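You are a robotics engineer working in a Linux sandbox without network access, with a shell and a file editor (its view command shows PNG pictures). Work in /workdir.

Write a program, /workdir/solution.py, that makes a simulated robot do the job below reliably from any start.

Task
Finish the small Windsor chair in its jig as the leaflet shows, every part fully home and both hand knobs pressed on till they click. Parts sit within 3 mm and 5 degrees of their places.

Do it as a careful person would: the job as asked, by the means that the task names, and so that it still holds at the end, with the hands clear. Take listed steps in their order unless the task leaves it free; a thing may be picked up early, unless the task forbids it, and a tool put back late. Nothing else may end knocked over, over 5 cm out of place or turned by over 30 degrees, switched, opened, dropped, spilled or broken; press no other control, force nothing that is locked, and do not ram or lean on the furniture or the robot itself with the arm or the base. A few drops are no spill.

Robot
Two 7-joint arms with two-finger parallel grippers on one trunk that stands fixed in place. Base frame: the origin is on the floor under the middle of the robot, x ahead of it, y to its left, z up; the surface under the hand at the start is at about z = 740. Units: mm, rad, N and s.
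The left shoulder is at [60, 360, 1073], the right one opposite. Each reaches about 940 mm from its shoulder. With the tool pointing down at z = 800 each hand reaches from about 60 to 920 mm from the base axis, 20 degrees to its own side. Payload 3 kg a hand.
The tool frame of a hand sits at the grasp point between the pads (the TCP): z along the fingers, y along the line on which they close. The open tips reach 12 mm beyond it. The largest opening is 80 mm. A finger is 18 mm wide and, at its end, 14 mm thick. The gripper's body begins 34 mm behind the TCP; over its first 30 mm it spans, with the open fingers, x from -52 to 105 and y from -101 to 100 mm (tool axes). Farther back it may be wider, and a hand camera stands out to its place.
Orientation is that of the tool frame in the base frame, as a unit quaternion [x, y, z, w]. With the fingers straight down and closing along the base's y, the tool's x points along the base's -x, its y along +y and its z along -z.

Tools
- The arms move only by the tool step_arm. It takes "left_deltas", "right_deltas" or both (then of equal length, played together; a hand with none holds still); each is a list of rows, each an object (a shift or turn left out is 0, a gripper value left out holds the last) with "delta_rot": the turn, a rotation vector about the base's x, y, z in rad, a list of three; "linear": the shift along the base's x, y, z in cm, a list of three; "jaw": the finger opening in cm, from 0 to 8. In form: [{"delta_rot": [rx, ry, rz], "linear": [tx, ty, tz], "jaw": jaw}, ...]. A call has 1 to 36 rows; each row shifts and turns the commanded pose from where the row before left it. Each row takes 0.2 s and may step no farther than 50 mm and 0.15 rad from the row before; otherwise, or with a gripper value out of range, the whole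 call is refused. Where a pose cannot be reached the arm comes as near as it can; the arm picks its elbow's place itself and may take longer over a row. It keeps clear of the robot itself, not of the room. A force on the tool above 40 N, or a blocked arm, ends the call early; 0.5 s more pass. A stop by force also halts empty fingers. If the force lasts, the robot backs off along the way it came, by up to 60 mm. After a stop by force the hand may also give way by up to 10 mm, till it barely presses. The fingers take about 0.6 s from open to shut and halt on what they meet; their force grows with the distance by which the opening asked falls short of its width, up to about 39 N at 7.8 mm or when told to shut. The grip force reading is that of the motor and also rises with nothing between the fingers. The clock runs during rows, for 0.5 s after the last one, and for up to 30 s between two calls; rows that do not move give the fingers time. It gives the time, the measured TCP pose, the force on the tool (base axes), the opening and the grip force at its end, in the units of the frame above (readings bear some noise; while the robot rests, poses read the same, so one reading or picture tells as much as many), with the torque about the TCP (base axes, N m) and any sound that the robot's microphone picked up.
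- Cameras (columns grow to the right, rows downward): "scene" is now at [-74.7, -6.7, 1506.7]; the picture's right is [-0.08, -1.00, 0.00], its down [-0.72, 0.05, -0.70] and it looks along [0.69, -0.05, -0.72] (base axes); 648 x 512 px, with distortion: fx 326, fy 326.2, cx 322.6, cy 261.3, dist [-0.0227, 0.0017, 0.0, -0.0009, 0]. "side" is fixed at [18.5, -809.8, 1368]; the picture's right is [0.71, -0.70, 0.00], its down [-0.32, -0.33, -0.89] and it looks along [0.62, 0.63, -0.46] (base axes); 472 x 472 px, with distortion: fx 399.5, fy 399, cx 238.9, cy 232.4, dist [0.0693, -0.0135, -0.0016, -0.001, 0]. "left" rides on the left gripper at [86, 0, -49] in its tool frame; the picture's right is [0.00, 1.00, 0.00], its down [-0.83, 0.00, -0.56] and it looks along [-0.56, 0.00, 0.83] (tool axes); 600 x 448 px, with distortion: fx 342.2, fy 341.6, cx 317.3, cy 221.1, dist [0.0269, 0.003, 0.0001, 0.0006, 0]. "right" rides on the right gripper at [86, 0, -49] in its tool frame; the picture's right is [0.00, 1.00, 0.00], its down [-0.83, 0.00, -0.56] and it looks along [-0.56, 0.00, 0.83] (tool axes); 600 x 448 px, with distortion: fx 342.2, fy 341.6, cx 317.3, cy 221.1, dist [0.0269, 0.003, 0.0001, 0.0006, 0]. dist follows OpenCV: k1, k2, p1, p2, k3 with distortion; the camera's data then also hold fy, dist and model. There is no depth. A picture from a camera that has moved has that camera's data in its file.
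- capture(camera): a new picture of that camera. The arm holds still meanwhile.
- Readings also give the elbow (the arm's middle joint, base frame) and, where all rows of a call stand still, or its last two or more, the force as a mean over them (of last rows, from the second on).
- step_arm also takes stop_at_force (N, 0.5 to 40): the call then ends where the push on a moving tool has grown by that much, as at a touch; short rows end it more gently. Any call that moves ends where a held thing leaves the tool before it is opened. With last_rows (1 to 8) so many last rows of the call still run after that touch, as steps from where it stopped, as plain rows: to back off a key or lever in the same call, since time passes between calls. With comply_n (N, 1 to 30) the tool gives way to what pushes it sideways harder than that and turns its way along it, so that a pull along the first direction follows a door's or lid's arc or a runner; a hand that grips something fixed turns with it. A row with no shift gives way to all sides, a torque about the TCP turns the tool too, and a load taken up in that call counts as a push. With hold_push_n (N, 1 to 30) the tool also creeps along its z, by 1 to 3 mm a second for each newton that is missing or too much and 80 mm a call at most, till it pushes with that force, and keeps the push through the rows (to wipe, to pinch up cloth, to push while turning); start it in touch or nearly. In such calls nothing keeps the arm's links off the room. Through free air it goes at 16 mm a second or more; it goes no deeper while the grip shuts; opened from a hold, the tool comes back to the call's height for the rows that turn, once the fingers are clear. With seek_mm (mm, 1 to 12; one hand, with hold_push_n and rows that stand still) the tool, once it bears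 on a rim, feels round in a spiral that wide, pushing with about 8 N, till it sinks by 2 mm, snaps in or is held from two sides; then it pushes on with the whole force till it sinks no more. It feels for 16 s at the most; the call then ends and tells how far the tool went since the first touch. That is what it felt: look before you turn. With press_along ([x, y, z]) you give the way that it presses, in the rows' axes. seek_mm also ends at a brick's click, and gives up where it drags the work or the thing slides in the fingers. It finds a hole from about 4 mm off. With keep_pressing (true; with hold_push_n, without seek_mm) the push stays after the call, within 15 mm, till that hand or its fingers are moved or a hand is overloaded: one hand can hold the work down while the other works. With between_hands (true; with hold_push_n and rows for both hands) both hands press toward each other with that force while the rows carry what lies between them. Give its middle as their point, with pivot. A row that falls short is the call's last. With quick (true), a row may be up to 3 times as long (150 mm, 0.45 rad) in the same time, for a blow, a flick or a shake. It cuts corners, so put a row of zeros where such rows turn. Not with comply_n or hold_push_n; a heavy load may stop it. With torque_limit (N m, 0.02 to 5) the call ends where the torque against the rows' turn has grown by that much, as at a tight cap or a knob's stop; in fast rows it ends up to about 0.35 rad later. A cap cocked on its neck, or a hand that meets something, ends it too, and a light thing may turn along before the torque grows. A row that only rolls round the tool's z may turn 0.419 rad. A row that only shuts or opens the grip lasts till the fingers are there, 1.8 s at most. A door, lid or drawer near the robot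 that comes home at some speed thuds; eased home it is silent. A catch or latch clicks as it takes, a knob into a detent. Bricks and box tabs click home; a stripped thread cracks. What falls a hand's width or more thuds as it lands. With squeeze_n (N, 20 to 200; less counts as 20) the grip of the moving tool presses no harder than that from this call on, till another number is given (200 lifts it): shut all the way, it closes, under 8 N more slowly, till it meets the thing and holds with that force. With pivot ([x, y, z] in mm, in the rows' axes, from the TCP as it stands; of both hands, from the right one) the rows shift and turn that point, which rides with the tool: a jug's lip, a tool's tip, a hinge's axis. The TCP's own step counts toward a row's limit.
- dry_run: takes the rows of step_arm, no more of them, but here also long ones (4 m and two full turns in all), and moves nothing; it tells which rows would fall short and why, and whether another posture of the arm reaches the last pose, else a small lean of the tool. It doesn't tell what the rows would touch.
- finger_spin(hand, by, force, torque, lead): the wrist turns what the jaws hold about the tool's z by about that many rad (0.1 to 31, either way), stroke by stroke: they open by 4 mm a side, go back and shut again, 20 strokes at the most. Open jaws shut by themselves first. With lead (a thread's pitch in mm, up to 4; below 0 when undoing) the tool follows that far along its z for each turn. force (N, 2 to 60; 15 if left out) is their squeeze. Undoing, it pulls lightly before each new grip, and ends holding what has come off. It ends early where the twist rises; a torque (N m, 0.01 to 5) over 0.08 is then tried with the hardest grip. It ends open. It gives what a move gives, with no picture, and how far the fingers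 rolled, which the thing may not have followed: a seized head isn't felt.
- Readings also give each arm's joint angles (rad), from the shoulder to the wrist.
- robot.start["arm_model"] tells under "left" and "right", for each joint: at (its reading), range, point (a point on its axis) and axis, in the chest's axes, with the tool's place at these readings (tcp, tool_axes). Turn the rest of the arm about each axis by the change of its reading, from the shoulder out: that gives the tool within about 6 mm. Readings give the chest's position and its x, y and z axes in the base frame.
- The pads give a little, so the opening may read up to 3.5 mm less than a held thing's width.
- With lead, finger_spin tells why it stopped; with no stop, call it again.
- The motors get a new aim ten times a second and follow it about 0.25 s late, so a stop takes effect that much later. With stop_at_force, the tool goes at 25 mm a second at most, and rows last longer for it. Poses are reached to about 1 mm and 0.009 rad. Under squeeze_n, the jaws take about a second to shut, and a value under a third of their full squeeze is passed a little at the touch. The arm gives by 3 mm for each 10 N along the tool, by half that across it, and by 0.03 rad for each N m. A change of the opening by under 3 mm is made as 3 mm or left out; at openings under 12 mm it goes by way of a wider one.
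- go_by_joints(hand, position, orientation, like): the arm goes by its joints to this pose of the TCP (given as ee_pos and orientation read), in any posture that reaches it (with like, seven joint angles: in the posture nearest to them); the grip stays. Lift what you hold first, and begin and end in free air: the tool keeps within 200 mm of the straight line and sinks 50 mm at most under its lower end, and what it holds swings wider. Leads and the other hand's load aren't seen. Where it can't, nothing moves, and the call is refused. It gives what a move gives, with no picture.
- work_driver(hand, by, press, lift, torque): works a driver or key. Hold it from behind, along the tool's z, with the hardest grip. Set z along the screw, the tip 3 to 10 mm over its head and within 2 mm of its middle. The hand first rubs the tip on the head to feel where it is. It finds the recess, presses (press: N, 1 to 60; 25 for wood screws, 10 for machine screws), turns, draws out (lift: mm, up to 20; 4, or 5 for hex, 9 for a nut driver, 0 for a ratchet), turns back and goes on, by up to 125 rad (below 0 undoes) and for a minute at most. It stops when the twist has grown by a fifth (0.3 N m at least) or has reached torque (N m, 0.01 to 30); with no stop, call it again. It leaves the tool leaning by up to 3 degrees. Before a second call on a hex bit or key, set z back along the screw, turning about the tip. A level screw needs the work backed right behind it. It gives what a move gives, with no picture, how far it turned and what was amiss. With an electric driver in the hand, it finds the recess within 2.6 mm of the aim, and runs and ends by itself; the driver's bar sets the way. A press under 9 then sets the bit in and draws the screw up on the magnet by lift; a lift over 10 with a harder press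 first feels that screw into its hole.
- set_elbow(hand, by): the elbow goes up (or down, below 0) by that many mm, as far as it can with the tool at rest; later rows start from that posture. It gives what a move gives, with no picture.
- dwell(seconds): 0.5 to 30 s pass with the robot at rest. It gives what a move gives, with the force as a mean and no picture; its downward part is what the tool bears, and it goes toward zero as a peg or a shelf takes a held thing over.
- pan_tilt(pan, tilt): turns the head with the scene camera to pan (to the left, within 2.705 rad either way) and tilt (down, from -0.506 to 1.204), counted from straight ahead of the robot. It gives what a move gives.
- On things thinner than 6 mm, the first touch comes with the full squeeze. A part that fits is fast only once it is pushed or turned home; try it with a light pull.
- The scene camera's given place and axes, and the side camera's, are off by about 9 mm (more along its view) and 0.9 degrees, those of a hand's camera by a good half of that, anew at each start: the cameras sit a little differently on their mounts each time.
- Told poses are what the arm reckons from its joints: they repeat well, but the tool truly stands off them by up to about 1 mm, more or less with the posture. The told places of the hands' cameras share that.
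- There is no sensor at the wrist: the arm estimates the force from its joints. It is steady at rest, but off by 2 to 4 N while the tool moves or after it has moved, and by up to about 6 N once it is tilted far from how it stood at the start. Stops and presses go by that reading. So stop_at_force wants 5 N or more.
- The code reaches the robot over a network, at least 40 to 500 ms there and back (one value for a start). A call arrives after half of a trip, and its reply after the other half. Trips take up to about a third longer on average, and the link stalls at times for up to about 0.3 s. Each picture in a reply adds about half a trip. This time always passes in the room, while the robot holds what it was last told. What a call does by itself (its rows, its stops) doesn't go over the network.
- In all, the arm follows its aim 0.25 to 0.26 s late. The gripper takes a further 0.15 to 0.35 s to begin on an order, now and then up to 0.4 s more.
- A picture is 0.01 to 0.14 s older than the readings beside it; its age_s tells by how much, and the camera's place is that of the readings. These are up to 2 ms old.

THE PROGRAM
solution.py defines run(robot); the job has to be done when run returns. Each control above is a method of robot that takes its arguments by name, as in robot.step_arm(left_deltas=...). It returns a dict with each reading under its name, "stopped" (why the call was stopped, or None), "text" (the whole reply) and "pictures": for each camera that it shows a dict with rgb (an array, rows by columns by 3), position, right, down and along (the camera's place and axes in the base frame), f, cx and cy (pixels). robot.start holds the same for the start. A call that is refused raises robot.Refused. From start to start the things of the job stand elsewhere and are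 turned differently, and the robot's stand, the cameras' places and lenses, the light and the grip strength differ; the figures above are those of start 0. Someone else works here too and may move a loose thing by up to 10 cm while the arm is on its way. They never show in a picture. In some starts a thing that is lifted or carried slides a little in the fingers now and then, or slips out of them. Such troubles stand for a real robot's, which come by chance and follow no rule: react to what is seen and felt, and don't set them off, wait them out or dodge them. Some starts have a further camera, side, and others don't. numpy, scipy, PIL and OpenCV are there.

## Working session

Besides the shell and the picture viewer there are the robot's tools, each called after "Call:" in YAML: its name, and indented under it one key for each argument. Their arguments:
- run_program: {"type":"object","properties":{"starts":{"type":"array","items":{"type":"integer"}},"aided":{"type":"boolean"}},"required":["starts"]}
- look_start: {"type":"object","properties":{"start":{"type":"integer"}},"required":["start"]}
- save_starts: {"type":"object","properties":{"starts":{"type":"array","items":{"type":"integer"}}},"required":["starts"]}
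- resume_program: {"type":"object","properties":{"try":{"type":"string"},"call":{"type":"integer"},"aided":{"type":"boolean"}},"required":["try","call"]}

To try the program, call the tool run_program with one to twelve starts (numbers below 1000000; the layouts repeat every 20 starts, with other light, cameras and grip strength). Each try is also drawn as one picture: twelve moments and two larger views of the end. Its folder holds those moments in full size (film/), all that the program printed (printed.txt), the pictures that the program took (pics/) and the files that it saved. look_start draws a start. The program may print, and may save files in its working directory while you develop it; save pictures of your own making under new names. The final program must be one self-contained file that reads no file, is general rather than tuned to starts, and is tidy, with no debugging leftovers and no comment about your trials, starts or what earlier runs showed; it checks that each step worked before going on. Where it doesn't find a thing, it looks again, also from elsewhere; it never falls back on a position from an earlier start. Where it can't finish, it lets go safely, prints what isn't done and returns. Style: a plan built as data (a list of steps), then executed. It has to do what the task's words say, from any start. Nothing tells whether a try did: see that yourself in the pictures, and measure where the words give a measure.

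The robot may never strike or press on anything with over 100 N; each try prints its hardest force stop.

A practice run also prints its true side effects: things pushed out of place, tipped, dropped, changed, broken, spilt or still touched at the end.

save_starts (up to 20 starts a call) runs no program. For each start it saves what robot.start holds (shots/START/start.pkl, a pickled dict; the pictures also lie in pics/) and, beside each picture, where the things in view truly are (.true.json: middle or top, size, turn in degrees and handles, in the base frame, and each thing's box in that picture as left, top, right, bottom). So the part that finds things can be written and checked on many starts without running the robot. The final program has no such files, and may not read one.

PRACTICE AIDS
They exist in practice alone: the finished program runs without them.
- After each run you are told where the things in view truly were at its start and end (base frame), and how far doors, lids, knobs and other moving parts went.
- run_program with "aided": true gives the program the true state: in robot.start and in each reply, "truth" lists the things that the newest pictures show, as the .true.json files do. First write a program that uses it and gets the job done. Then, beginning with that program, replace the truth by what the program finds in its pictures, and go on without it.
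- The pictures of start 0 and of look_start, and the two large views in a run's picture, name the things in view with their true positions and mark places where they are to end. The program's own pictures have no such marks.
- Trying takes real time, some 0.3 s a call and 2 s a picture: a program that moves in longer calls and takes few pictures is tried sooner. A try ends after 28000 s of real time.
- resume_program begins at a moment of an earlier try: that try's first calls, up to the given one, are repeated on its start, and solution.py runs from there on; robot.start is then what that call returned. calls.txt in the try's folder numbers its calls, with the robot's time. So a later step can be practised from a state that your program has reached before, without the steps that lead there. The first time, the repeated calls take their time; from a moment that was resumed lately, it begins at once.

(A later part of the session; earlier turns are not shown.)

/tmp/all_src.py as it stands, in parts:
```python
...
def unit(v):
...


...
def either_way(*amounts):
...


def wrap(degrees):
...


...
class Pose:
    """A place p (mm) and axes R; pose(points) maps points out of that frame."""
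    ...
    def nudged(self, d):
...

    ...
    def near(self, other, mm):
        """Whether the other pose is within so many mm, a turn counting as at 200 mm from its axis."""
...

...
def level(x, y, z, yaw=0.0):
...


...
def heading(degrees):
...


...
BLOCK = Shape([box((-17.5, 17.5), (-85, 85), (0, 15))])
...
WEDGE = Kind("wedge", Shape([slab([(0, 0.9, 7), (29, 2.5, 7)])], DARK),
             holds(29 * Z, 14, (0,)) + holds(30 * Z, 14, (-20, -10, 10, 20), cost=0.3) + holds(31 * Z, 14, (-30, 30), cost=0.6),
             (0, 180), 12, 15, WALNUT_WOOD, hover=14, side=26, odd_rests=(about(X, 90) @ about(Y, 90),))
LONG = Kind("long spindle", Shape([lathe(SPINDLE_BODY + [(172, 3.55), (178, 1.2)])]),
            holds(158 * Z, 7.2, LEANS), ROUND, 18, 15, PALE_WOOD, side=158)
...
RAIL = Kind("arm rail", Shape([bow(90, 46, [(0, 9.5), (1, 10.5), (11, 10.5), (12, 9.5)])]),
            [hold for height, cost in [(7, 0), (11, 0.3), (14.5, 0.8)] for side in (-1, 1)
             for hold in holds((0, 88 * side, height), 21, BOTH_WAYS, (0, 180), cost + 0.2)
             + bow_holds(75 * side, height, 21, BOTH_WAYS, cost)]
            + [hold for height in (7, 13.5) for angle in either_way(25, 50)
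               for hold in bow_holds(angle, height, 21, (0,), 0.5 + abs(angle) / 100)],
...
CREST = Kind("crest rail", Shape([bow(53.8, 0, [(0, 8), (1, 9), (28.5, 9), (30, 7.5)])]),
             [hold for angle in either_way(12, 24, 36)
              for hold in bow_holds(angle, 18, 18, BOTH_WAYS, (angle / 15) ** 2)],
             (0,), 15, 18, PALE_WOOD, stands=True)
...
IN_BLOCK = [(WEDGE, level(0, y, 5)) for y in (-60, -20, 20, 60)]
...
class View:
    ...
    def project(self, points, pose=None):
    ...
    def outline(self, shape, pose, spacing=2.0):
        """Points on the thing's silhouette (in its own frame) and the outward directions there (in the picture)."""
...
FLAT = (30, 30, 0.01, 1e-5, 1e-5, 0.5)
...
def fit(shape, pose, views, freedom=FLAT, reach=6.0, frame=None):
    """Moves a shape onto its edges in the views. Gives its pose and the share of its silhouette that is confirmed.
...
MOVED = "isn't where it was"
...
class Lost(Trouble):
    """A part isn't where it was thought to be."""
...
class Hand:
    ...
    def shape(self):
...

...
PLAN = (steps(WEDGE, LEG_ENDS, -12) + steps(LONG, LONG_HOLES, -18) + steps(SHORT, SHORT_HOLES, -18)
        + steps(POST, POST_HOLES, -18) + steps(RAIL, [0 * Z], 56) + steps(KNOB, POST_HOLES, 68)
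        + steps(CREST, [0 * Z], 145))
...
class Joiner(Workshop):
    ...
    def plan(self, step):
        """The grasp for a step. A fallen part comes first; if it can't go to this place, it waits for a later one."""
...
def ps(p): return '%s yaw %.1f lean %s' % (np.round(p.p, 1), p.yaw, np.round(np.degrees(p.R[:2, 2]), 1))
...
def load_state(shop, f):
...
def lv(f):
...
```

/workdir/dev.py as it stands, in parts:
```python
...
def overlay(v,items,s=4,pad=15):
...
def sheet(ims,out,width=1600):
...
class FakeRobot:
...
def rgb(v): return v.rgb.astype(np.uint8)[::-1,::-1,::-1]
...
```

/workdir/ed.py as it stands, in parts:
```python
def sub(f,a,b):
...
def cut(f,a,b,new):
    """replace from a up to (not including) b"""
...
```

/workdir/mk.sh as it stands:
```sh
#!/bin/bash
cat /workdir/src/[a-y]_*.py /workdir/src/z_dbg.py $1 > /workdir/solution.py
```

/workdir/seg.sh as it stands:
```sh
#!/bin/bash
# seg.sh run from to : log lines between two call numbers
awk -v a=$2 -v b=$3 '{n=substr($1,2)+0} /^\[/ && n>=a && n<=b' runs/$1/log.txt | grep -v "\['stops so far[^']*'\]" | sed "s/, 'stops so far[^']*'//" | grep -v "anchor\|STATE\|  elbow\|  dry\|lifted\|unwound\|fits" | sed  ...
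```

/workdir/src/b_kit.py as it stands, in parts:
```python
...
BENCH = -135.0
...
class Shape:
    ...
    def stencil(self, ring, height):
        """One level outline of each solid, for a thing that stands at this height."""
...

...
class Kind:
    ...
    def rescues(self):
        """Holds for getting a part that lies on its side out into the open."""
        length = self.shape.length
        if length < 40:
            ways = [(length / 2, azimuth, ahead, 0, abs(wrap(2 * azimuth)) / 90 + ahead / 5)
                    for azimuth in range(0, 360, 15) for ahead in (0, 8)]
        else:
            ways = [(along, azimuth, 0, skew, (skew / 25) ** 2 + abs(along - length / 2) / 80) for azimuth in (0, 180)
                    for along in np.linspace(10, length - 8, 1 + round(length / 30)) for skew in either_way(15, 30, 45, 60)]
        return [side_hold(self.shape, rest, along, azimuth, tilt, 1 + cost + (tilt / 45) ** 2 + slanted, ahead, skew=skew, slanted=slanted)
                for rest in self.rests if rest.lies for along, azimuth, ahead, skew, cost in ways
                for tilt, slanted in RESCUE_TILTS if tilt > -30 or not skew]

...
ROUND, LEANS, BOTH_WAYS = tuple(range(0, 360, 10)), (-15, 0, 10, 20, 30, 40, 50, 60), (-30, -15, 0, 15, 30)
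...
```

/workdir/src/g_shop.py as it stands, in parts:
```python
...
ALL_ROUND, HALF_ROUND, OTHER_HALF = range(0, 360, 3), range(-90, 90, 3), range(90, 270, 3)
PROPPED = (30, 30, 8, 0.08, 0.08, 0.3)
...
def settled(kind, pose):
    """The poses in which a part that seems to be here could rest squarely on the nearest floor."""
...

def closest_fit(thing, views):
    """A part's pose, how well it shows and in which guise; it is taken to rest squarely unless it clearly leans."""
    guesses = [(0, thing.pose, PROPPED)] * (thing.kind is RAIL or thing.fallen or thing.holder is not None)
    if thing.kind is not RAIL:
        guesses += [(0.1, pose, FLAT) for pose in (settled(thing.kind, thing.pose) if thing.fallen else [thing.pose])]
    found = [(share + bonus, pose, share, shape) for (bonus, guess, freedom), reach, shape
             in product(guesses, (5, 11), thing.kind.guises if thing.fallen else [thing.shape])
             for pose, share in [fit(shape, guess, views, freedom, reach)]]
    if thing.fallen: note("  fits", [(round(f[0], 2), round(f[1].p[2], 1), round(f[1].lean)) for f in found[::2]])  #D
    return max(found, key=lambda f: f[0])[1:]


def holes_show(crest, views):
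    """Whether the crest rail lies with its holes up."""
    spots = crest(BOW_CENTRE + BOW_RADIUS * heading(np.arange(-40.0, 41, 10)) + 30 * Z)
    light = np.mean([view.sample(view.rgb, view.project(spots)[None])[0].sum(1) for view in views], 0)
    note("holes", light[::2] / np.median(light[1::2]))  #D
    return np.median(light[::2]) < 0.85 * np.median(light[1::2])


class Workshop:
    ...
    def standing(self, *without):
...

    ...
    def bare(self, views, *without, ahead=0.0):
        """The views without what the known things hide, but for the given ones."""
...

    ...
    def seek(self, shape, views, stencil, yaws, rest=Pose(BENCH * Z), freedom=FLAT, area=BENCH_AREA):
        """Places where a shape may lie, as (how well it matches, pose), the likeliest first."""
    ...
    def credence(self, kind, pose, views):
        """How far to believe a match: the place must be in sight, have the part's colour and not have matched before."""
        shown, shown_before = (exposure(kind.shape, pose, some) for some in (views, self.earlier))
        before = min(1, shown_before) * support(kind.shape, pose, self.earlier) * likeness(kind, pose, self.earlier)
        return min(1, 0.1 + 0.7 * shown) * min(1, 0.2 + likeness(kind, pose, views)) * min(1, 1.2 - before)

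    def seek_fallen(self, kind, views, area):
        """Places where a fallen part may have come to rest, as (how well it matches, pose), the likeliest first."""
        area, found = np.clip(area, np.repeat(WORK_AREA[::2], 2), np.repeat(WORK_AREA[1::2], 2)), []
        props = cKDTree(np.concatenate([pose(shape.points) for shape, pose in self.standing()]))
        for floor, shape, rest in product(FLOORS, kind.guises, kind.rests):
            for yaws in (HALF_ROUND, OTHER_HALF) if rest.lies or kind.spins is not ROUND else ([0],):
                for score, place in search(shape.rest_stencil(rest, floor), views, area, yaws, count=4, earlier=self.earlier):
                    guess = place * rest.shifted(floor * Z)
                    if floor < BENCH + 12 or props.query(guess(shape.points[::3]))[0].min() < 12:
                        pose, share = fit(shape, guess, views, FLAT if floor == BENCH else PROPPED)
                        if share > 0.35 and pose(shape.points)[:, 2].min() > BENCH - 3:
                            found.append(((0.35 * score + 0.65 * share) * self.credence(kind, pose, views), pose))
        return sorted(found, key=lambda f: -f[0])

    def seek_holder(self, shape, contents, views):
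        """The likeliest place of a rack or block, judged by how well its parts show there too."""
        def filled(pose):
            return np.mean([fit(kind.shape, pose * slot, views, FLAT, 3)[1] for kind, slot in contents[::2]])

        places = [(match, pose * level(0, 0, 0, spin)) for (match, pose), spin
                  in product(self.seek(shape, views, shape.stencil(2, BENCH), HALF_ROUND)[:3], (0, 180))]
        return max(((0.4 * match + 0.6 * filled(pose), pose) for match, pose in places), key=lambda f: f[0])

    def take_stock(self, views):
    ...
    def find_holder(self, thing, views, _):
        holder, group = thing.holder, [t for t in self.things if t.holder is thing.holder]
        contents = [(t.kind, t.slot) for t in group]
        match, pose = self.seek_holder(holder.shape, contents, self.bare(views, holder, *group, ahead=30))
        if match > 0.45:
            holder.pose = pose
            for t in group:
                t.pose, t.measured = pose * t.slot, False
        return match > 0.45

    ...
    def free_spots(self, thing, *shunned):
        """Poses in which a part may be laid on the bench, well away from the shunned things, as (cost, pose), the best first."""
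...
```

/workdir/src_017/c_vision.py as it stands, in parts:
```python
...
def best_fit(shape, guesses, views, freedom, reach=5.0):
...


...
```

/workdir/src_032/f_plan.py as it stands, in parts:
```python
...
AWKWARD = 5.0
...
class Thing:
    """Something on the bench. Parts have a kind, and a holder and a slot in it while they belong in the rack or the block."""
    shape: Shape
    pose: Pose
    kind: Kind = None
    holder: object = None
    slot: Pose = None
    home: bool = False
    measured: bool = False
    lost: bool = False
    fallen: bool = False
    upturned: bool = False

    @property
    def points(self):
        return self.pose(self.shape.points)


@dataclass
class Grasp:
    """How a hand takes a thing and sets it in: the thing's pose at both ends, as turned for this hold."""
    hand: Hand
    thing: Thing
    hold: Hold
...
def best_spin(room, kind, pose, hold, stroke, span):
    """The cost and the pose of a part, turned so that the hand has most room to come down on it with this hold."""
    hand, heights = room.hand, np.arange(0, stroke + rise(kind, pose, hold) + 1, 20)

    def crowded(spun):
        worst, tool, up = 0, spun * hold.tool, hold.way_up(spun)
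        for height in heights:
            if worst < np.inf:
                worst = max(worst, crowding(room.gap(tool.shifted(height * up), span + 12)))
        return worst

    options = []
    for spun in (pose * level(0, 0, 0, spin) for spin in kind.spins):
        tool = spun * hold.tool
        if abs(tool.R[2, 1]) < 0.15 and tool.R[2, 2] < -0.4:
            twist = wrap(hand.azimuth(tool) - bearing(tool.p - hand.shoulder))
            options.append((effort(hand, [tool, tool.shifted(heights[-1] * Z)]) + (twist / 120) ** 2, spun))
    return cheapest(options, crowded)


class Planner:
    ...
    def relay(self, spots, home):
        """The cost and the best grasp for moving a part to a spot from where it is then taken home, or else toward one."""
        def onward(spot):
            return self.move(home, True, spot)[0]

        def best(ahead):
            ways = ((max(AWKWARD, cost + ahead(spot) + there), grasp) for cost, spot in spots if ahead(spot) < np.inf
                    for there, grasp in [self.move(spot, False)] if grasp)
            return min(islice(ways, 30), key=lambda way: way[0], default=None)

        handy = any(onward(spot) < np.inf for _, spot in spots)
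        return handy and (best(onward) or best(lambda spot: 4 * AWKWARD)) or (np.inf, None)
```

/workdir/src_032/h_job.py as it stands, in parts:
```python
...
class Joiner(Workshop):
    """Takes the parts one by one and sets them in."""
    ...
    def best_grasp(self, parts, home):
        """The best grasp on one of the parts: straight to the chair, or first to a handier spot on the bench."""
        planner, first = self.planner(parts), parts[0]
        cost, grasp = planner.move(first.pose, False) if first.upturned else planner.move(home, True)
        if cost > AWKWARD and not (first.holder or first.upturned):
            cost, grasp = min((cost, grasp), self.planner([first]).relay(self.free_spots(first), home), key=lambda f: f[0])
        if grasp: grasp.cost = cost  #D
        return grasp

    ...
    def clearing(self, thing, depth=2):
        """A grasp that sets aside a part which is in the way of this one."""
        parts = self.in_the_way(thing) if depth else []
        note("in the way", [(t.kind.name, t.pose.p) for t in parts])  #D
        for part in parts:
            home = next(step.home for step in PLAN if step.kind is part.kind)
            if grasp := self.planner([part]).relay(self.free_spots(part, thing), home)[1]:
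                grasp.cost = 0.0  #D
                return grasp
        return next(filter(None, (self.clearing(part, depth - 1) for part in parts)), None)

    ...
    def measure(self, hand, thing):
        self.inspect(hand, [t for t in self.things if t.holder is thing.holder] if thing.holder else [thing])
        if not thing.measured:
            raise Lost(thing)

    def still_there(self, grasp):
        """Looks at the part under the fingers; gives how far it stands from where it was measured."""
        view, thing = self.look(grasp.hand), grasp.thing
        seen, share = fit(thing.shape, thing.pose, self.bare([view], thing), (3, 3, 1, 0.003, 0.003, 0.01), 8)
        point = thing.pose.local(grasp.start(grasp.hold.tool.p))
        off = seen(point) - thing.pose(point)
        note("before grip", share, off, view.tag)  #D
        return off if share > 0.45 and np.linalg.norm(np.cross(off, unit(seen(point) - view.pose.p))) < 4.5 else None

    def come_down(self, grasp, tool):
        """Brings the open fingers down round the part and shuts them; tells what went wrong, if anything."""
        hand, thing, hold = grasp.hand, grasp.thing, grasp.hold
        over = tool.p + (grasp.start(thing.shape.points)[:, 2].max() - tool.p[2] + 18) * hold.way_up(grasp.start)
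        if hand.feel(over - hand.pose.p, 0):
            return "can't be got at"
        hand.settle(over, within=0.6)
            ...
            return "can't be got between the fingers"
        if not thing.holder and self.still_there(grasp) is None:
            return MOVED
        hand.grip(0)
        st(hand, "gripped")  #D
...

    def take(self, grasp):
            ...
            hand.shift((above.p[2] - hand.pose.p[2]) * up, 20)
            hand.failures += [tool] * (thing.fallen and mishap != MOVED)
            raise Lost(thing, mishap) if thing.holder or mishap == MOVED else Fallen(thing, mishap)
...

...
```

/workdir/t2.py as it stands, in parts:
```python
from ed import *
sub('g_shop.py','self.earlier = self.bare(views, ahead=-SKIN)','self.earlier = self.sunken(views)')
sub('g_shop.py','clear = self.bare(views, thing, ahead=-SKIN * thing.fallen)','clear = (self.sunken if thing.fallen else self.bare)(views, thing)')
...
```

```bash
cd /workdir; ./seg.sh 033_start282 296 394 200 | grep -v "FALLEN?\|TRUTH" | head -40; sed -n 130,140p runs/033_start282/log.txt | cut -c1-170;  echo; sed -n 440,456p runs/033_start284/log.txt | sed 's/ cpu[0-9]*//; s/  */ /g'| cut -c1-170; sed -n 586,594p runs/033_start284/log.txt | sed 's/ cpu[0-9]*//; s/  */ /g'| cut -c1-170
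```

```text
[307 495s] FALLEN close 0.74 [ 124.65 105.96 -133.28] [ 125.4 91.5 -134.1] yaw 92.8 lean [-2.8 57.1] ['p299', 'p303', 'p307']
[318 521s] inspect wedge 0.79 [ 125.1 121. -134.1] yaw -91.3 lean [ -1.3 -57.2] [-0.28 29.49 0. ] ['p310', 'p314', 'p318']
[318 521s] in the way [('long spindle', array([ 91.69, 187.51, -129. ]))]
[324 558s] inspect long spindle 0.91 [ 91.1 189.5 -129. ] yaw -6.9 lean [0. 0.] [-0.57 1.98 -0. ] ['p321', 'p324']
[324 558s] inspect long spindle 0.92 [ 82. 233.4 -129. ] yaw 5.8 lean [0. 0.] [-0.47 1.86 -0. ] ['p321', 'p324']
[324 558s] inspect long spindle 0.89 [ 73.1 277.2 -129. ] yaw 30.5 lean [0. 0.] [-0.21 1.57 -0. ] ['p321', 'p324']
[324 558s] inspect long spindle 0.90 [ 63.8 321.3 -129. ] yaw 5.4 lean [0. 0.] [-0.29 1.62 -0. ] ['p321', 'p324']
[324 558s] inspect long spindle 0.94 [ 54.9 365. -129. ] yaw 18.9 lean [0. 0.] [-0.08 1.32 -0. ] ['p321', 'p324']
[324 558s] inspect short spindle 0.96 [ 32.9 200.4 -129. ] yaw 5.7 lean [ 0. -0.] [-0.32 2.1 -0. ] ['p321', 'p324']
[324 558s] inspect short spindle 1.00 [ 24.1 244.3 -129. ] yaw 20.1 lean [0. 0.] [-0.02 1.91 -0. ] ['p321', 'p324']
[324 558s] inspect short spindle 0.99 [ 14.9 288.1 -129. ] yaw 7.5 lean [ 0. -0.] [-0.01 1.7 0. ] ['p321', 'p324']
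[324 558s] inspect short spindle 0.98 [ 5.9 332. -129. ] yaw 11.1 lean [ 0. -0.] [0.16 1.57 0. ] ['p321', 'p324']
[324 558s] inspect arm post 0.94 [ -25.1 211.4 -129. ] yaw 11.0 lean [0. 0.] [ 0.13 2.26 -0. ] ['p321', 'p324']
[324 558s] inspect arm post 0.96 [ -43.1 299.1 -129. ] yaw 9.9 lean [ 0. -0.] [ 0.42 1.87 -0. ] ['p321', 'p324']
[324 558s] in the way [('long spindle', array([ 91.12, 189.48, -129. ]))]
[324 558s] == wedge 4 of 4 left cost 0.00 tilt 56 [-11.24 0. 157.8 ] az 13 -90 RELAY [-160.2 34.8 -128.2] yaw 90.0 lean [ -0. -57.3]
[334 600s] before grip 0.99 [5.51 1.54 0.01] p334
[341 612s] gripped left [ 79.59 187.24 28.62] F [-1.01 1.9 -0.8 ] open 5.50
[350 632s] put down 0.81 [-1.41 2.7 3.8 ]
[352 635s] == wedge 4 of 4 left cost 17.69 tilt 93 [-12.4 6.93 11.2 ] az -151 -60 RELAY [ -77.8 -275. -134.1] yaw 0.0 lean [57.2 0. ]
[361 675s] before grip 0.71 [ 0.4 -1.2 0.14] p361
[365 680s] before grip 0.75 [-0.03 -0.95 0.06] p365
[366 686s] gripped left [ 134.19 113.83 -120.5 ] F [ 2.88 6.11 -0.2 ] open 26.00
[367 688s] ! left step_arm [ 136.28 117.73 -119.1 ] F [ 9.3 0.33 -5.2 ] open 17.00 ['stops so far: 1, the hardest at 49 N', 'stopped in row 4 (left hand): the force on the tool passed its limit at 49 
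[374 703s] put down -0.33 [-0.9 -1.2 4.1]
[390 726s] inspect wedge 0.15 [ -44.8 -274.5 -134.1] yaw -179.7 lean [-57.2 -0.3] [33.05 0.42 0. ] ['p384', 'p387', 'p390']
[390 726s] RETRY wedge 4 of 4 the wedge isn't where it was
[342 613s cpu289] lifted left [ 79.4  187.53  68.42] F [-3.31  2.09 -1.1 ] T [-0.16 -0.13 -0.3 ] open 5.50
[345 623s cpu290]   elbow left -73.12 [ 1.22  0.73 -0.19  1.22 -0.16  1.73 -0.51] [-4.93 -2.41 -0.8 ]
[350 632s cpu290] put down 0.81 [-1.41  2.7   3.8 ]
[352 635s cpu319] == wedge 4 of 4 left cost 17.69 tilt 93 [-12.4    6.93  11.2 ] az -151 -60 RELAY [ -77.8 -275.  -134.1] yaw 0.0 lean [57.2  0. ]
[358 674s cpu319]   elbow right -129.05 [ 0.37 -0.24 -0.86  2.67  0.36  0.71 -1.97] [-10.77  -8.83  -5.83]
[359 675s cpu319]   elbow right -56.44 [ 0.37 -0.24 -0.86  2.67  0.36  0.71 -1.97] [-11.05  -9.07  -5.78]
[361 675s cpu320] before grip 0.71 [ 0.4  -1.2   0.14] p361
[365 680s cpu320] before grip 0.75 [-0.03 -0.95  0.06] p365
[366 686s cpu320] gripped left [ 134.19  113.83 -120.5 ] F [ 2.88  6.11 -0.2 ] T [0.46 0.02 0.04] open 26.00
[367 688s cpu320]   ! left step_arm [ 136.28  117.73 -119.1 ] F [ 9.3   0.33 -5.2 ] open 17.00 ['stops so far: 1, the hardest at 49 N', 'stopped in row 4 (left hand): the
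[367 688s cpu320] lifted left [ 136.28  117.73 -119.1 ] F [ 9.3   0.33 -5.2 ] T [ 0.39 -0.35  0.  ] open 17.00

[780 1354s] dry left (row 14: the arm would meet the other arm; short by 29.0 mm and 0.035 of 16 gap 50 100 strain 0.06 [-287.22 12.65 116.58] [-0.01 -0.51 -0.18 2.37 -0.
[781 1354s] dry left (row 15: the arm would meet the other arm; short by 7.0 mm and 0.017 r of 17 gap 100 100 strain 0.07 [-307.22 12.65 116.58] [-0.01 -0.51 -0.18 2.37 -
[782 1354s] dry left (row 16: the arm would meet the other arm; short by 43.0 mm and 0.052 of 17 gap 100 100 strain 0.13 [-301.7 -29.62 102.93] [-0.01 -0.51 -0.18 2.37 -0
[783 1354s] dry left (row 17: the arm would meet the other arm; short by 39.0 mm and 0.035 of 18 gap 100 100 strain 0.14 [-301.08 -29.88 101.41] [-0.01 -0.51 -0.18 2.37 -
[783 1354s] barred left there is no clear way for the left hand [-298.01 -71.14 93.83]
[784 1354s] dry left (row 14: the arm would meet the other arm; short by 13.0 mm and 0.017 of 21 gap 100 100 strain 0.03 [-335.5 51.96 123.81] [-0.01 -0.51 -0.18 2.37 -0.
[785 1354s] dry left (row 14: the arm would meet the other arm; short by 35.0 mm and 0.035 of 21 gap 100 100 strain 0.06 [-338.48 54.2 136.33] [-0.01 -0.51 -0.18 2.37 -0.
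[786 1354s] dry left (row 12: the arm would meet the other arm; short by 5.0 mm and 0.0 rad of 21 gap 100 100 strain 0.08 [-341.03 96.12 165.06] [-0.01 -0.51 -0.18 2.37 -
[787 1354s] dry left (row 14: the arm would meet the other arm; short by 38.0 mm and 0.017 of 22 gap 100 100 strain 0.03 [-335.5 51.96 145.06] [-0.01 -0.51 -0.18 2.37 -0.
[788 1354s] dry left (row 14: the arm would meet the other arm; short by 29.0 mm and 0.017 of 22 gap 100 100 strain 0.01 [-333.37 50.36 137.36] [-0.01 -0.51 -0.18 2.37 -0
[788 1354s] barred left there is no clear way for the left hand [-320.62 -239.24 61.2 ]
[792 1360s] before grip 0.94 [-0.7 -0.29 -0.03] p792
[796 1365s] before grip 0.77 [-1.27 -0.15 -0.7 ] p796
[797 1366s] ! right step_arm [ 128.65 137.92 -117.45] F [-2.09 7.1 2. ] open 10.50 ['stops so far: 1, the hardest at 49 N', 'stopped in row 1 (right hand): the force on t
[797 1366s] gripped right [ 128.65 137.92 -117.45] F [-2.09 7.1 2. ] T [-0.63 -0.09 0.12] open 10.50
[798 1368s] ! right step_arm [133.84 124.2 -77.55] F [-1.6 0.6 1.1] open 22.40 ['stops so far: 1, the hardest at 49 N']
[798 1368s] lifted right [133.84 124.2 -77.55] F [-1.6 0.6 1.1] T [-0.06 -0.21 0.06] open 22.40
[968 1646s] ! right step_arm [ -5.44 -49.56 54.84] F [-0.6 -0.6 2.4] open 7.00 ['stops so far: 1, the hardest at 49 N']
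[968 1646s] lifted right [ -5.44 -49.56 54.84] F [-0.6 -0.6 2.4] T [ 0.11 -0.28 0.06] open 7.00
[970 1648s] ! right step_arm [-115.45 -325.03 -20.7 ] F [-1.5 0.6 2.2] open 7.00 ['stops so far: 1, the hardest at 49 N']
[971 1650s] ! right step_arm [-115.56 -325.32 -80.8 ] F [-1.3 -0.6 2.4] open 7.00 ['stops so far: 1, the hardest at 49 N']
[972 1654s] ! right step_arm [-114.76 -325.82 -120.7 ] F [-4.2 -1.7 7.8] open 7.00 ['stops so far: 1, the hardest at 49 N']
[972 1654s] put down -0.23 [-4.2 -1.7 7.8]
[973 1654s] ! right step_arm [-114.76 -325.72 -119.9 ] F [-2.5 -0.6 3.1] open 15.70 ['stops so far: 2, the hardest at 49 N', 'stopped in row 1 (right hand): the force on 
[974 1656s] ! right step_arm [-115.26 -325.92 -81.1 ] F [-0.8 -1.2 0.9] open 10.80 ['stops so far: 2, the hardest at 49 N']
[976 1659s] ! left step_arm [-211.34 599.07 275.76] F [ 0.8 -1.4 -0.9] open 79.70 ['stops so far: 2, the hardest at 49 N']
```

```bash
cd /workdir; for s in 284 282; do n=$(grep -n "== crest" runs/033_start$s/log.txt | head -1 | cut -d[ -f2 | cut -d' ' -f1); ./seg.sh 033_start$s $n 9999 180 | grep -v "FALLEN\|TRUTH" | head -26; echo; done
```

```text
[1411 2309s] inspect crest rail 0.95 [ -97.3 -345.3 -135. ] yaw 119.9 lean [-0. 0.] [-0.01 0.3 -0. ] ['p1408', 'p1411']
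[1411 2309s] == crest rail right cost 3.31 tilt 15 [102.08 18.3 18. ] az 42 -78 
[1417 2314s] before grip 0.99 [-0.07 0.23 -0.87] p1417
[1421 2320s] before grip 0.96 [ 0.07 0.43 -0.59] p1421
[1422 2321s] gripped right [-164.3 -265.66 -117.08] F [-2.6 -0.1 4.6] open 19.20
[1425 2327s] ! right step_arm [-164.46 -265.81 192.42] F [-4.8 -0.4 3.7] open 0.00 ['heard: thud']
[1425 2327s] DROPPED crest rail [-164.46 -265.81 192.42]
[1426 2328s] RETRY crest rail the crest rail slipped out of the fingers
[1455 2367s] inspect crest rail 0.84 [-100.1 -345. -135. ] yaw 118.7 lean [-0. 0.] [ 0.35 -0.29 0. ] ['p1449', 'p1452', 'p1455']
[1455 2367s] holes [0.93 0.95 0.97 1.1 1.15]
[1455 2367s] == crest rail right cost 3.30 tilt 15 [102.08 18.3 18. ] az 41 -78 
[1461 2375s] before grip 0.96 [-0.2 0.75 -0.94] p1461
[1465 2380s] before grip 0.96 [ 0.32 0.12 -0.71] p1465
[1466 2381s] gripped right [-165.29 -263.96 -117.08] F [-4.4 1.7 2.7] open 19.20
[1471 2391s] in hand 0.78 [ 0.1 1.1 186.5] yaw -0.6 lean [ 0.4 -0.6] moved [-0.01 0.78 -0.33 0.26 0.18 -0.29] [0.84, 0.65]
[1475 2402s] lowered -1.07 [-3.7 0.3 4.4]
[1476 2404s] pushed 18 {} -2.71 [-3.4 -0.2 16.6] 19.20
[1480 2407s] set 0.26 [ -0.1 1.4 145.1] yaw 0.1 lean [-0.1 0. ] off [-0.1 1.42 0.07] [0.2, 0.4]
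[1480 2407s] RETRY crest rail the crest rail isn't in its place
[1563 2520s] TROUBLE ~~~~~~^^^^^^

[1858 3413s] inspect crest rail 0.94 [ -47. -296.7 -135. ] yaw 127.3 lean [-0. 0.] [ 0.77 -0.17 -0. ] ['p1855', 'p1858']
[1858 3413s] == crest rail left cost 2.96 tilt 15 [102.08 -18.3 18. ] az 25 -102 
[1868 3426s] before grip 1.00 [ 0.59 0.99 -0.56] p1868
[1873 3434s] before grip 1.00 [ 0.66 0.4 -0.75] p1873
[1874 3436s] gripped left [ -95.16 -203.76 -117.53] F [-1. -1. -0.3] open 19.00
[1881 3448s] ! left step_arm [ -78.34 -137.54 79.48] F [-1.1 0.6 -1.4] open 0.00 ['heard: thud']
[1881 3448s] DROPPED crest rail [ -78.34 -137.54 79.48]
[1882 3449s] RETRY crest rail the crest rail slipped out of the fingers
[1913 3496s] inspect crest rail 0.89 [ -96.6 -251.1 -135. ] yaw 91.5 lean [0. 0.] [ 0.02 -0.05 -0. ] ['p1907', 'p1910', 'p1913']
[1913 3496s] holes [0.98 0.96 0.94 1.03 1.03]
[1917 3502s] == crest rail left cost 2.11 tilt 15 [102.08 18.3 18. ] az 13 -78 
[1924 3511s] before grip 0.98 [ 0.83 0.41 -0.16] p1924
[1928 3517s] before grip 0.98 [ 1.12 0.44 -0.58] p1928
[1929 3519s] gripped left [-117.42 -149.82 -116.82] F [-2.2 -1.11 1.4 ] open 19.00
[1941 3537s] in hand 0.85 [ -0.4 0.9 185. ] yaw -0.8 lean [0.2 0.1] moved [ 0.12 0.92 -0.65 -0.07 0.12 -0.78] [0.89, 0.77]
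[1946 3550s] lowered -0.17 [-0.9 -1.4 2.5]
[1947 3551s] pushed 18 {} -1.50 [-0.59 -1.2 16.5 ] 19.00
[1951 3555s] set 0.34 [ -0.8 1.1 144.4] yaw 0.1 lean [-0. -0.2] off [-0.84 1.11 -0.62] [0.31, 0.4]
[1951 3555s] RETRY crest rail the crest rail isn't in its place
[2042 3700s] TROUBLE ~~~~~~^^^^^^
```

```bash
cd /workdir; ls runs/033_start284/p147[6-9].pkl runs/033_start284/p1480.pkl runs/033_start282/p195[01].pkl; cat > t.py <<'E'
from dev import *
ims=[]
for d,t in [('284','p1479'),('284','p1480'),('282','p1950'),('282','p1951')]:
    v=lv(f'runs/033_start{d}/{t}.pkl'); im=v.rgb.astype(np.uint8)[:,:,::-1].copy()
    po=Pose(145*Z)
    for q in v.project(po(v.outline(CREST.shape,po)[0])): cv2.circle(im,tuple(np.round(q).astype(int).tolist()),0,(0,255,0),-1)
    ims.append(im[::-1,::-1])
sheet(ims,'v/a.png',1200)
E
python t.py
```

```text
runs/033_start282/p1950.pkl
runs/033_start282/p1951.pkl
runs/033_start284/p1479.pkl
runs/033_start284/p1480.pkl
```

View /workdir/v/a.png

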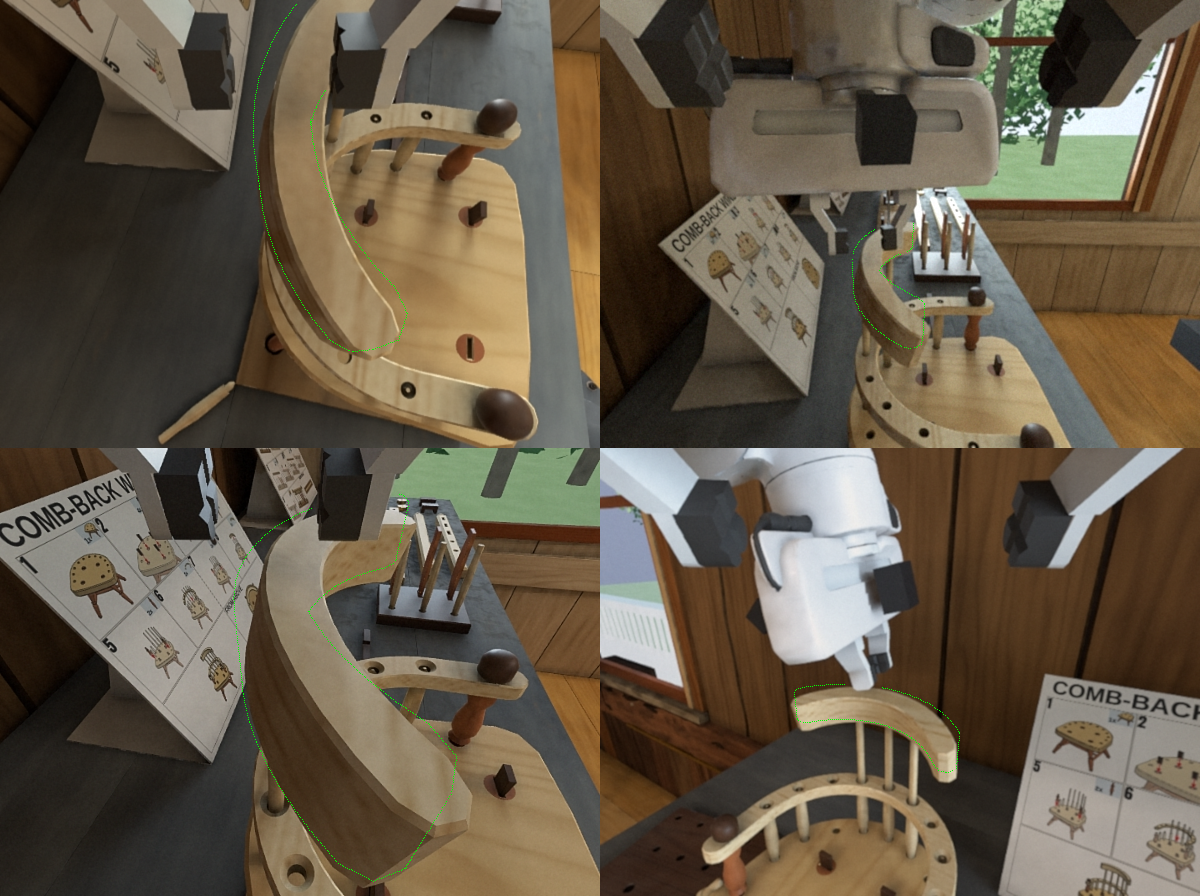

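```bash
cd /workdir; cp -r src src_033; cat > t.py <<'E'
from ed import *
# doubts
sub('f_plan.py','''    upturned: bool = False

    @property
    def points(self):
        return self.pose(self.shape.points)
''','''    upturned: bool = False
    missed_at: np.ndarray = None

    @property
    def points(self):
        return self.pose(self.shape.points)

    def missed_again(self):
        """Notes that the part didn't show in its place; tells whether a search has led back there after such a miss."""
        before, self.missed_at = self.missed_at, self.points.mean(0)
        return before is not None and np.linalg.norm(before - self.missed_at) < 5
''')
sub('h_job.py','''        if not thing.measured:
            raise Lost(thing)
''','''        if not thing.measured:
            raise (Fallen if thing.missed_again() else Lost)(thing, MOVED)
''')
sub('h_job.py','''        """Looks at the part under the fingers; gives how far it stands from where it was measured."""''',
'''        """Looks at the part under the fingers; gives how far it stands from where it was measured, or None if it is gone."""''')
sub('h_job.py','''        return off if share > 0.45 and np.linalg.norm(np.cross(off, unit(seen(point) - view.pose.p))) < 4.5 else None
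''','''        if share > 0.45 and np.linalg.norm(np.cross(off, unit(seen(point) - view.pose.p))) < 4.5:
            return off
        return 0 * off if thing.missed_again() else None
''')
sub('h_job.py','''        if not thing.holder and self.still_there(grasp) is None:''','''        if not (thing.holder or thing.fallen) and self.still_there(grasp) is None:''')
sub('h_job.py','''            hand.failures += [tool] * (thing.fallen and mishap != MOVED)''','''            hand.failures += [tool] * thing.fallen''')
# relay
cut('f_plan.py','''        handy = any(onward''',None,'''        thing = next(iter(self.rooms))[1]
        spots = [(cost, spot) for cost, spot in spots if not spot.near(thing.pose, 40)]
        handy = any(onward(spot) < np.inf for _, spot in spots if abs(spot.R[2] @ thing.pose.R[2]) > 0.7)
        return best(onward) or handy and best(lambda spot: 4 * AWKWARD) or (np.inf, None)
''')
# rescues
sub('b_kit.py','''        if length < 40:
            ways = [(length / 2, azimuth, ahead, 0, abs(wrap(2 * azimuth)) / 90 + ahead / 5)
                    for azimuth in range(0, 360, 15) for ahead in (0, 8)]
''','''        if length < 40:
            turns = (product(range(0, 360, 15), [0]) if self.spins is ROUND else
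                     [*product((0, 180), either_way(15, 30, 45)), *product((90, 270), either_way(15))])
            ways = [(length / 2, azimuth, ahead, skew, (abs(wrap(2 * azimuth)) + 2 * abs(skew)) / 90 + ahead / 5)
                    for azimuth, skew in turns for ahead in (0, 8)]
''')
# holder
sub('g_shop.py','''    def seek_holder(self, shape, contents, views):
        """The likeliest place of a rack or block, judged by how well its parts show there too."""
        def filled(pose):
            return np.mean([fit(kind.shape, pose * slot, views, FLAT, 3)[1] for kind, slot in contents[::2]])

        places = [(match, pose * level(0, 0, 0, spin)) for (match, pose), spin
                  in product(self.seek(shape, views, shape.stencil(2, BENCH), HALF_ROUND)[:3], (0, 180))]
        return max(((0.4 * match + 0.6 * filled(pose), pose) for match, pose in places), key=lambda f: f[0])
''','''    def seek_holder(self, shape, contents, views, before=None):
        """The likeliest place of a rack or block, judged by how well its parts show there too, and by how it stood before."""
        def filled(pose):
            return np.mean([fit(kind.shape, pose * slot, views, FLAT, 3)[1] for kind, slot in contents[::1 + len(contents) // 5]])

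        places = [(match, pose * level(0, 0, 0, spin)) for (match, pose), spin
                  in product(self.seek(shape, views, shape.stencil(2, BENCH), HALF_ROUND)[:3], (0, 180))]
        return max(((0.4 * match + 0.6 * filled(pose) - 0.3 * bool(before and abs(wrap(pose.yaw - before.yaw)) > 90), pose)
                    for match, pose in places), key=lambda f: f[0])
''')
sub('g_shop.py','''self.bare(views, holder, *group, ahead=30))
        if match > 0.45:''','''self.bare(views, holder, *group, ahead=30), holder.pose)
        if match > 0.45:''')
# ghosts
sub('g_shop.py','''        props = cKDTree(np.concatenate([pose(shape.points) for shape, pose in self.standing()]))
''','''        props = cKDTree(np.concatenate([pose(shape.points) for shape, pose in self.standing()]))
''')
E
python t.py; grep -n "def relay" -A16 src/f_plan.py
```

```text
217:    def relay(self, spots, home):
218-        """The cost and the best grasp for moving a part to a spot from where it is then taken home, or else toward one."""
219-        def onward(spot):
220-            return self.move(home, True, spot)[0]
221-
222-        def best(ahead):
223-            ways = ((max(AWKWARD, cost + ahead(spot) + there), grasp) for cost, spot in spots if ahead(spot) < np.inf
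224-                    for there, grasp in [self.move(spot, False)] if grasp)
225-            return min(islice(ways, 30), key=lambda way: way[0], default=None)
226-
227-        thing = next(iter(self.rooms))[1]
228-        spots = [(cost, spot) for cost, spot in spots if not spot.near(thing.pose, 40)]
229-        handy = any(onward(spot) < np.inf for _, spot in spots if abs(spot.R[2] @ thing.pose.R[2]) > 0.7)
230-        return best(onward) or handy and best(lambda spot: 4 * AWKWARD) or (np.inf, None)
```

```bash
cd /workdir; cat > t.py <<'E'
from ed import *
sub('f_plan.py','''    def relay(self, spots, home):''','''    def relay(self, thing, spots, home):''')
sub('f_plan.py','''        thing = next(iter(self.rooms))[1]
''','')
sub('h_job.py','.relay(self.free_spots(first), home)','.relay(first, self.free_spots(first), home)')
sub('h_job.py','.relay(self.free_spots(part, thing), home)','.relay(part, self.free_spots(part, thing), home)')
cut('g_shop.py','''        """How far to believe a match''','''        shown, shown_before''','''        """How far to believe a match: the place must be free, in sight, of the part's colour and not have matched before."""
        parts = cKDTree(np.concatenate([thing.points for thing in self.things if thing.kind and not thing.lost]))
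        if np.median(parts.query(pose(kind.shape.points))[0]) < 3.5:
            return 0.0
''')
cut('g_shop.py','def closest_fit(','def holes_show','''def best_fit(shapes, guesses, views):
    """Of (bonus, pose, freedom) guesses, the one that fits best: its score, its pose, how well it shows and in which shape."""
    return max(((share + bonus, pose, share, shape) for (bonus, guess, freedom), reach, shape in product(guesses, (5, 11), shapes)
                for pose, share in [fit(shape, guess, views, freedom, reach)]), key=lambda f: f[0])


def closest_fit(thing, views):
    """A part's pose, how well it shows and in which guise; it is taken to rest squarely unless it clearly leans."""
    guesses = [(0, thing.pose, PROPPED)] * (thing.kind is RAIL or thing.fallen or thing.holder is not None)
    if thing.kind is not RAIL:
        guesses += [(0.1, pose, FLAT) for pose in (settled(thing.kind, thing.pose) if thing.fallen else [thing.pose])]
    best = best_fit(thing.kind.guises if thing.fallen else [thing.shape], guesses, views)
    if thing.holder and best[2] < 0.7:
        leans = np.degrees(np.array([7, 14, 21]) / max(thing.shape.length, 60))
        guesses = [(-0.1, (thing.holder.pose * thing.slot).nudged(np.r_[0 * Z, np.radians(lean) * heading(float(way))]), PROPPED)
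                   for lean in leans for way in range(0, 360, 45)]
        best = max(best, best_fit([thing.shape], guesses, views), key=lambda f: f[0])
    return best[1:]


''')
E
python t.py; cat > t.py <<'E'
from dev import *
def J(f,e=False):
    sh=Joiner(FakeRobot()); sh.want_earlier=e; load_state(sh,f); return sh
# wedge leaning in block
d='runs/033_start282/'; sh=J(d+'state189.pkl',True)
t=[t for t in sh.things if t.lost][0]; H=[h for h in sh.things if h.shape is BLOCK][0]
V=sh.bare([lv(d+p+'.pkl') for p in ('p196','p199')])
for _,slot in IN_BLOCK:
    g=replace(t,pose=H.pose*slot,holder=H,slot=slot,fallen=False); t0=time.time()
    p,s,_=closest_fit(g,V); print(round(s,2),round(sh.credence(WEDGE,p,V),2),ps(p),p(WEDGE.shape.centre),round(time.time()-t0,1))
E
python t.py; grep "DROPPED\|RETRY" runs/033_start284/log.txt | sed 's/ cpu[0-9]*//' | cut -c1-110 | head -8; grep -n "inspect long spindle 0.[34]" runs/033_start284/log.txt | head -3 | cut -c1-200
```

```text
0.98 1 [-134.7  227.6 -126.4] yaw 170.7 lean [-8.2  6.7] [-136.76  229.28 -112.14] 1.1
0.7 0.33 [-144.8  183.  -138.2] yaw 167.3 lean [-9.4  9.8] [-147.14  185.5  -124.12] 1.1
0.46 0.25 [-159.8  147.  -130. ] yaw -176.7 lean [-0. -0.] [-159.81  146.98 -115.5 ] 1.1
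0.69 0.26 [-169.4  104.4 -133.9] yaw 159.9 lean [ 1.4 13.1] [-169.01  107.71 -119.82] 1.1
[144 161s] DROPPED wedge [-129.92   63.17   58.87]
[145 162s] RETRY wedge 2 of 4 the wedge slipped out of the fingers
[228 333s] RETRY wedge 3 of 4 the wedge isn't where it was
[451 785s] DROPPED long spindle [ 92.62 274.71 136.48]
[452 786s] RETRY long spindle 3 of 5 the long spindle slipped out of the fingers
[522 902s] RETRY long spindle 4 of 5 the long spindle isn't where it was
[537 929s] RETRY long spindle 4 of 5 the long spindle isn't where it was
[549 951s] RETRY long spindle 4 of 5 the long spindle isn't where it was
260:[537 929s cpu495] inspect long spindle 0.36 [  86.3  362.6 -129. ] yaw 1.5 lean [0. 0.] [-2.91  4.05 -0.  ] ['p534', 'p537']
270:[549 951s cpu505] inspect long spindle 0.38 [  86.6  362.6 -129. ] yaw 1.4 lean [ 0. -0.] [-2.57  4.02  0.  ] ['p546', 'p549']
280:[561 973s cpu516] inspect long spindle 0.37 [  86.9  361.5 -129. ] yaw 1.8 lean [0. 0.] [-2.43  3.05 -0.  ] ['p558', 'p561']
```

```bash
cd /workdir; cat > t.py <<'E'
from dev import *
def J(f,e=False):
    sh=Joiner(FakeRobot()); sh.want_earlier=e; load_state(sh,f); return sh
d='runs/033_start282/'; sh=J(d+'state189.pkl',True)
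t=[t for t in sh.things if t.lost][0]; H=[h for h in sh.things if h.shape is BLOCK][0]
V=sh.bare([lv(d+p+'.pkl') for p in ('p196','p199')])
slot=IN_BLOCK[0][1]
g=replace(t,pose=H.pose*slot,holder=H,slot=slot,fallen=False)
p,s,_=closest_fit(g,V); ims=[overlay(v,[(WEDGE.shape,p)],5,30) for v in V]
d='runs/033_start284/'; sh=J(d+'state537.pkl')
for t in sh.things: t.lost=False
VV=[lv(d+p+'.pkl') for p in ('p534','p537')]
for t in [t for t in sh.things if t.holder and t.kind is LONG]:
    V=sh.bare(VV,t); p,s,_=closest_fit(t,V); print(round(s,2),ps(p),p(LONG.shape.centre))
    if p.lean>2: ims+=[overlay(v,[(LONG.shape,p)],2,20) for v in V]
sheet(ims,'v/a.png',1500)
E
python t.py; grep "TRUTH" runs/033_start284/log.txt | sed -n 2,3p | cut -c1-400
```

```text
1.0 [  89.   357.  -129.3] yaw -2.1 lean [-1.1  6. ] [ 87.41 366.25 -40.84]
[470 807s cpu450] TRUTH [([88.3, 402.2, -39.7], -88.0, 0), ([88.2, 366.2, -39.7], -88.0, 6), ([94.2, 336.2, -34.7], -88.0, 16), ([99.8, -29.8, 71.3], 161.0, 0), ([84.8, -56.8, 71.3], -111.0, 0)]
[752 1288s cpu640] TRUTH [([119.9, 156.2, -126.7], 91.0, 84), ([35.2, 333.3, -85.7], -88.0, 0), ([36.1, 288.3, -85.7], -88.0, 0), ([57.7, -78.7, 25.3], -140.0, 0)]
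```

View /workdir/v/a.png

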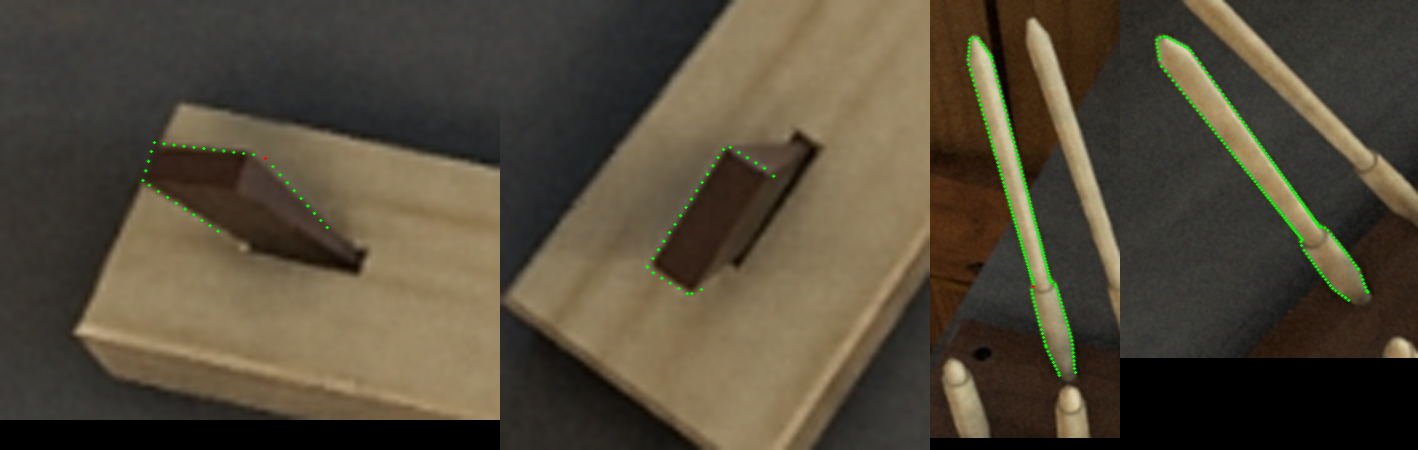

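```bash
cd /workdir; cat > t.py <<'E'
from ed import *
cut('g_shop.py','''    if thing.holder and best[2] < 0.7:''','''def holes_show''','''    if thing.holder and best[2] < 0.7:
        upright, leans = thing.holder.pose * thing.slot, np.array([7, 14, 21]) / max(thing.shape.length, 60)
        leaning = best_fit([thing.shape], [(0, upright.nudged(np.r_[0 * Z, lean * way]), PROPPED)
                                           for lean in leans for way in heading(np.arange(0.0, 360, 45))], views)
        best = leaning if leaning[2] > 0.8 else best
    return best[1:]


''')
sub('f_plan.py','''        if abs(tool.R[2, 1]) < 0.15 and tool.R[2, 2] < -0.4:''','''        if abs(tool.R[2, 1]) < (0.3 if 5 < pose.lean < 25 else 0.15) and tool.R[2, 2] < -0.4:''')
E
python t.py; cat > t.py <<'E'
from dev import *
def J(f,e=False):
    sh=Joiner(FakeRobot()); sh.want_earlier=e; load_state(sh,f); return sh
def show(sh,k):
    t0=time.time()
    try:
        g=sh.plan(PLAN[k]); print(PLAN[k].name,g.hand.side,round(g.cost,1),g.thing.fallen,g.final,g.hold.skew,round(g.hand.azimuth(g.start*g.hold.tool)),ps(g.goal),round(time.time()-t0))
        return g
    except Hopeless as e: print(e)
for f,ks in [('033_start286/state492',(0,1,2,3)),('033_start281/state248',(1,2))]:
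  for k in ks:
    sh=J(f'runs/{f}.pkl')
    for t in sh.things: t.lost=False
    for _ in range(3):
        g=show(sh,k)
        if not g or g.final: break
        g.thing.pose=g.goal
E
python t.py; cat plan_all.py | head -30
```

```text
wedge 1 of 4 right 1.7 False True 0.0 -10 [ 42. -36. -12.] yaw 0.0 lean [0. 0.] 32
wedge 2 of 4 right 1.6 False True 0.0 -10 [ 42.  36. -12.] yaw 0.0 lean [0. 0.] 22
wedge 3 of 4 right 9.2 True False -30 120 [-142.2   75.  -134.1] yaw 180.0 lean [-57.2   0. ] 20
wedge 3 of 4 left 6.6 True True 0.0 -180 [-42. -52. -12.] yaw 0.0 lean [0. 0.] 9
wedge 4 of 4 right 9.2 True False -30 120 [-142.2   75.  -134.1] yaw 180.0 lean [-57.2   0. ] 20
wedge 4 of 4 left 6.6 True True 0.0 -180 [-42.  52. -12.] yaw 0.0 lean [0. 0.] 9
wedge 2 of 4 left 10.8 True False 0 -16 [-143.9  159.6 -134.1] yaw 60.0 lean [28.6 49.5] 11
wedge 2 of 4 right 9.1 True True 0.0 60 [ 42.  36. -12.] yaw 180.0 lean [0. 0.] 12
wedge 3 of 4 left 8.5 True False 0 -16 [-100.5  191.1 -134.1] yaw 30.0 lean [49.5 28.6] 12
wedge 3 of 4 left 6.6 True True 0.0 30 [-42. -52. -12.] yaw 0.0 lean [0. 0.] 12
from dev import *
import glob,sys
for d in sys.argv[1:]:
    sh=Joiner(FakeRobot()); sh.want_earlier=False
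    S=sorted(glob.glob('runs/'+d+'/state*.pkl')); load_state(sh,S[0]); out=[]
    for k,step in enumerate(PLAN):
        for _ in range(3):
            try: g=sh.plan(step)
            except Hopeless: out.append('%s NONE'%step.name); g=None; break
            h=g.hand; fl=[]
            for pose in (g.start*g.hold.tool,(g.start*g.hold.tool).shifted(60*Z),g.goal*g.hold.tool):
                P=h.posture_at(pose); line=P.wrist-h.shoulder; fl.append(h.sign*P.flat@unit((-line[1],line[0],0)))
            if max(fl)>0.5 or g.cost>4 or not g.final: out.append('%s%d %s c%.1f fl%s%s'%(step.kind.name[:4],k,h.side[0],g.cost,np.round(fl,1),'' if g.final else ' RELAY'))
            g.thing.pose=g.goal; g.thing.holder=None
            if g.final: g.thing.home=True; break
        if g is None: break
    print(d[-3:],'; '.join(out),flush=True)
```

```bash
cd /workdir; ./mk.sh x8.py; python -c "compile(open('solution.py').read(),'s','exec')"
```

```text
(no output)
```

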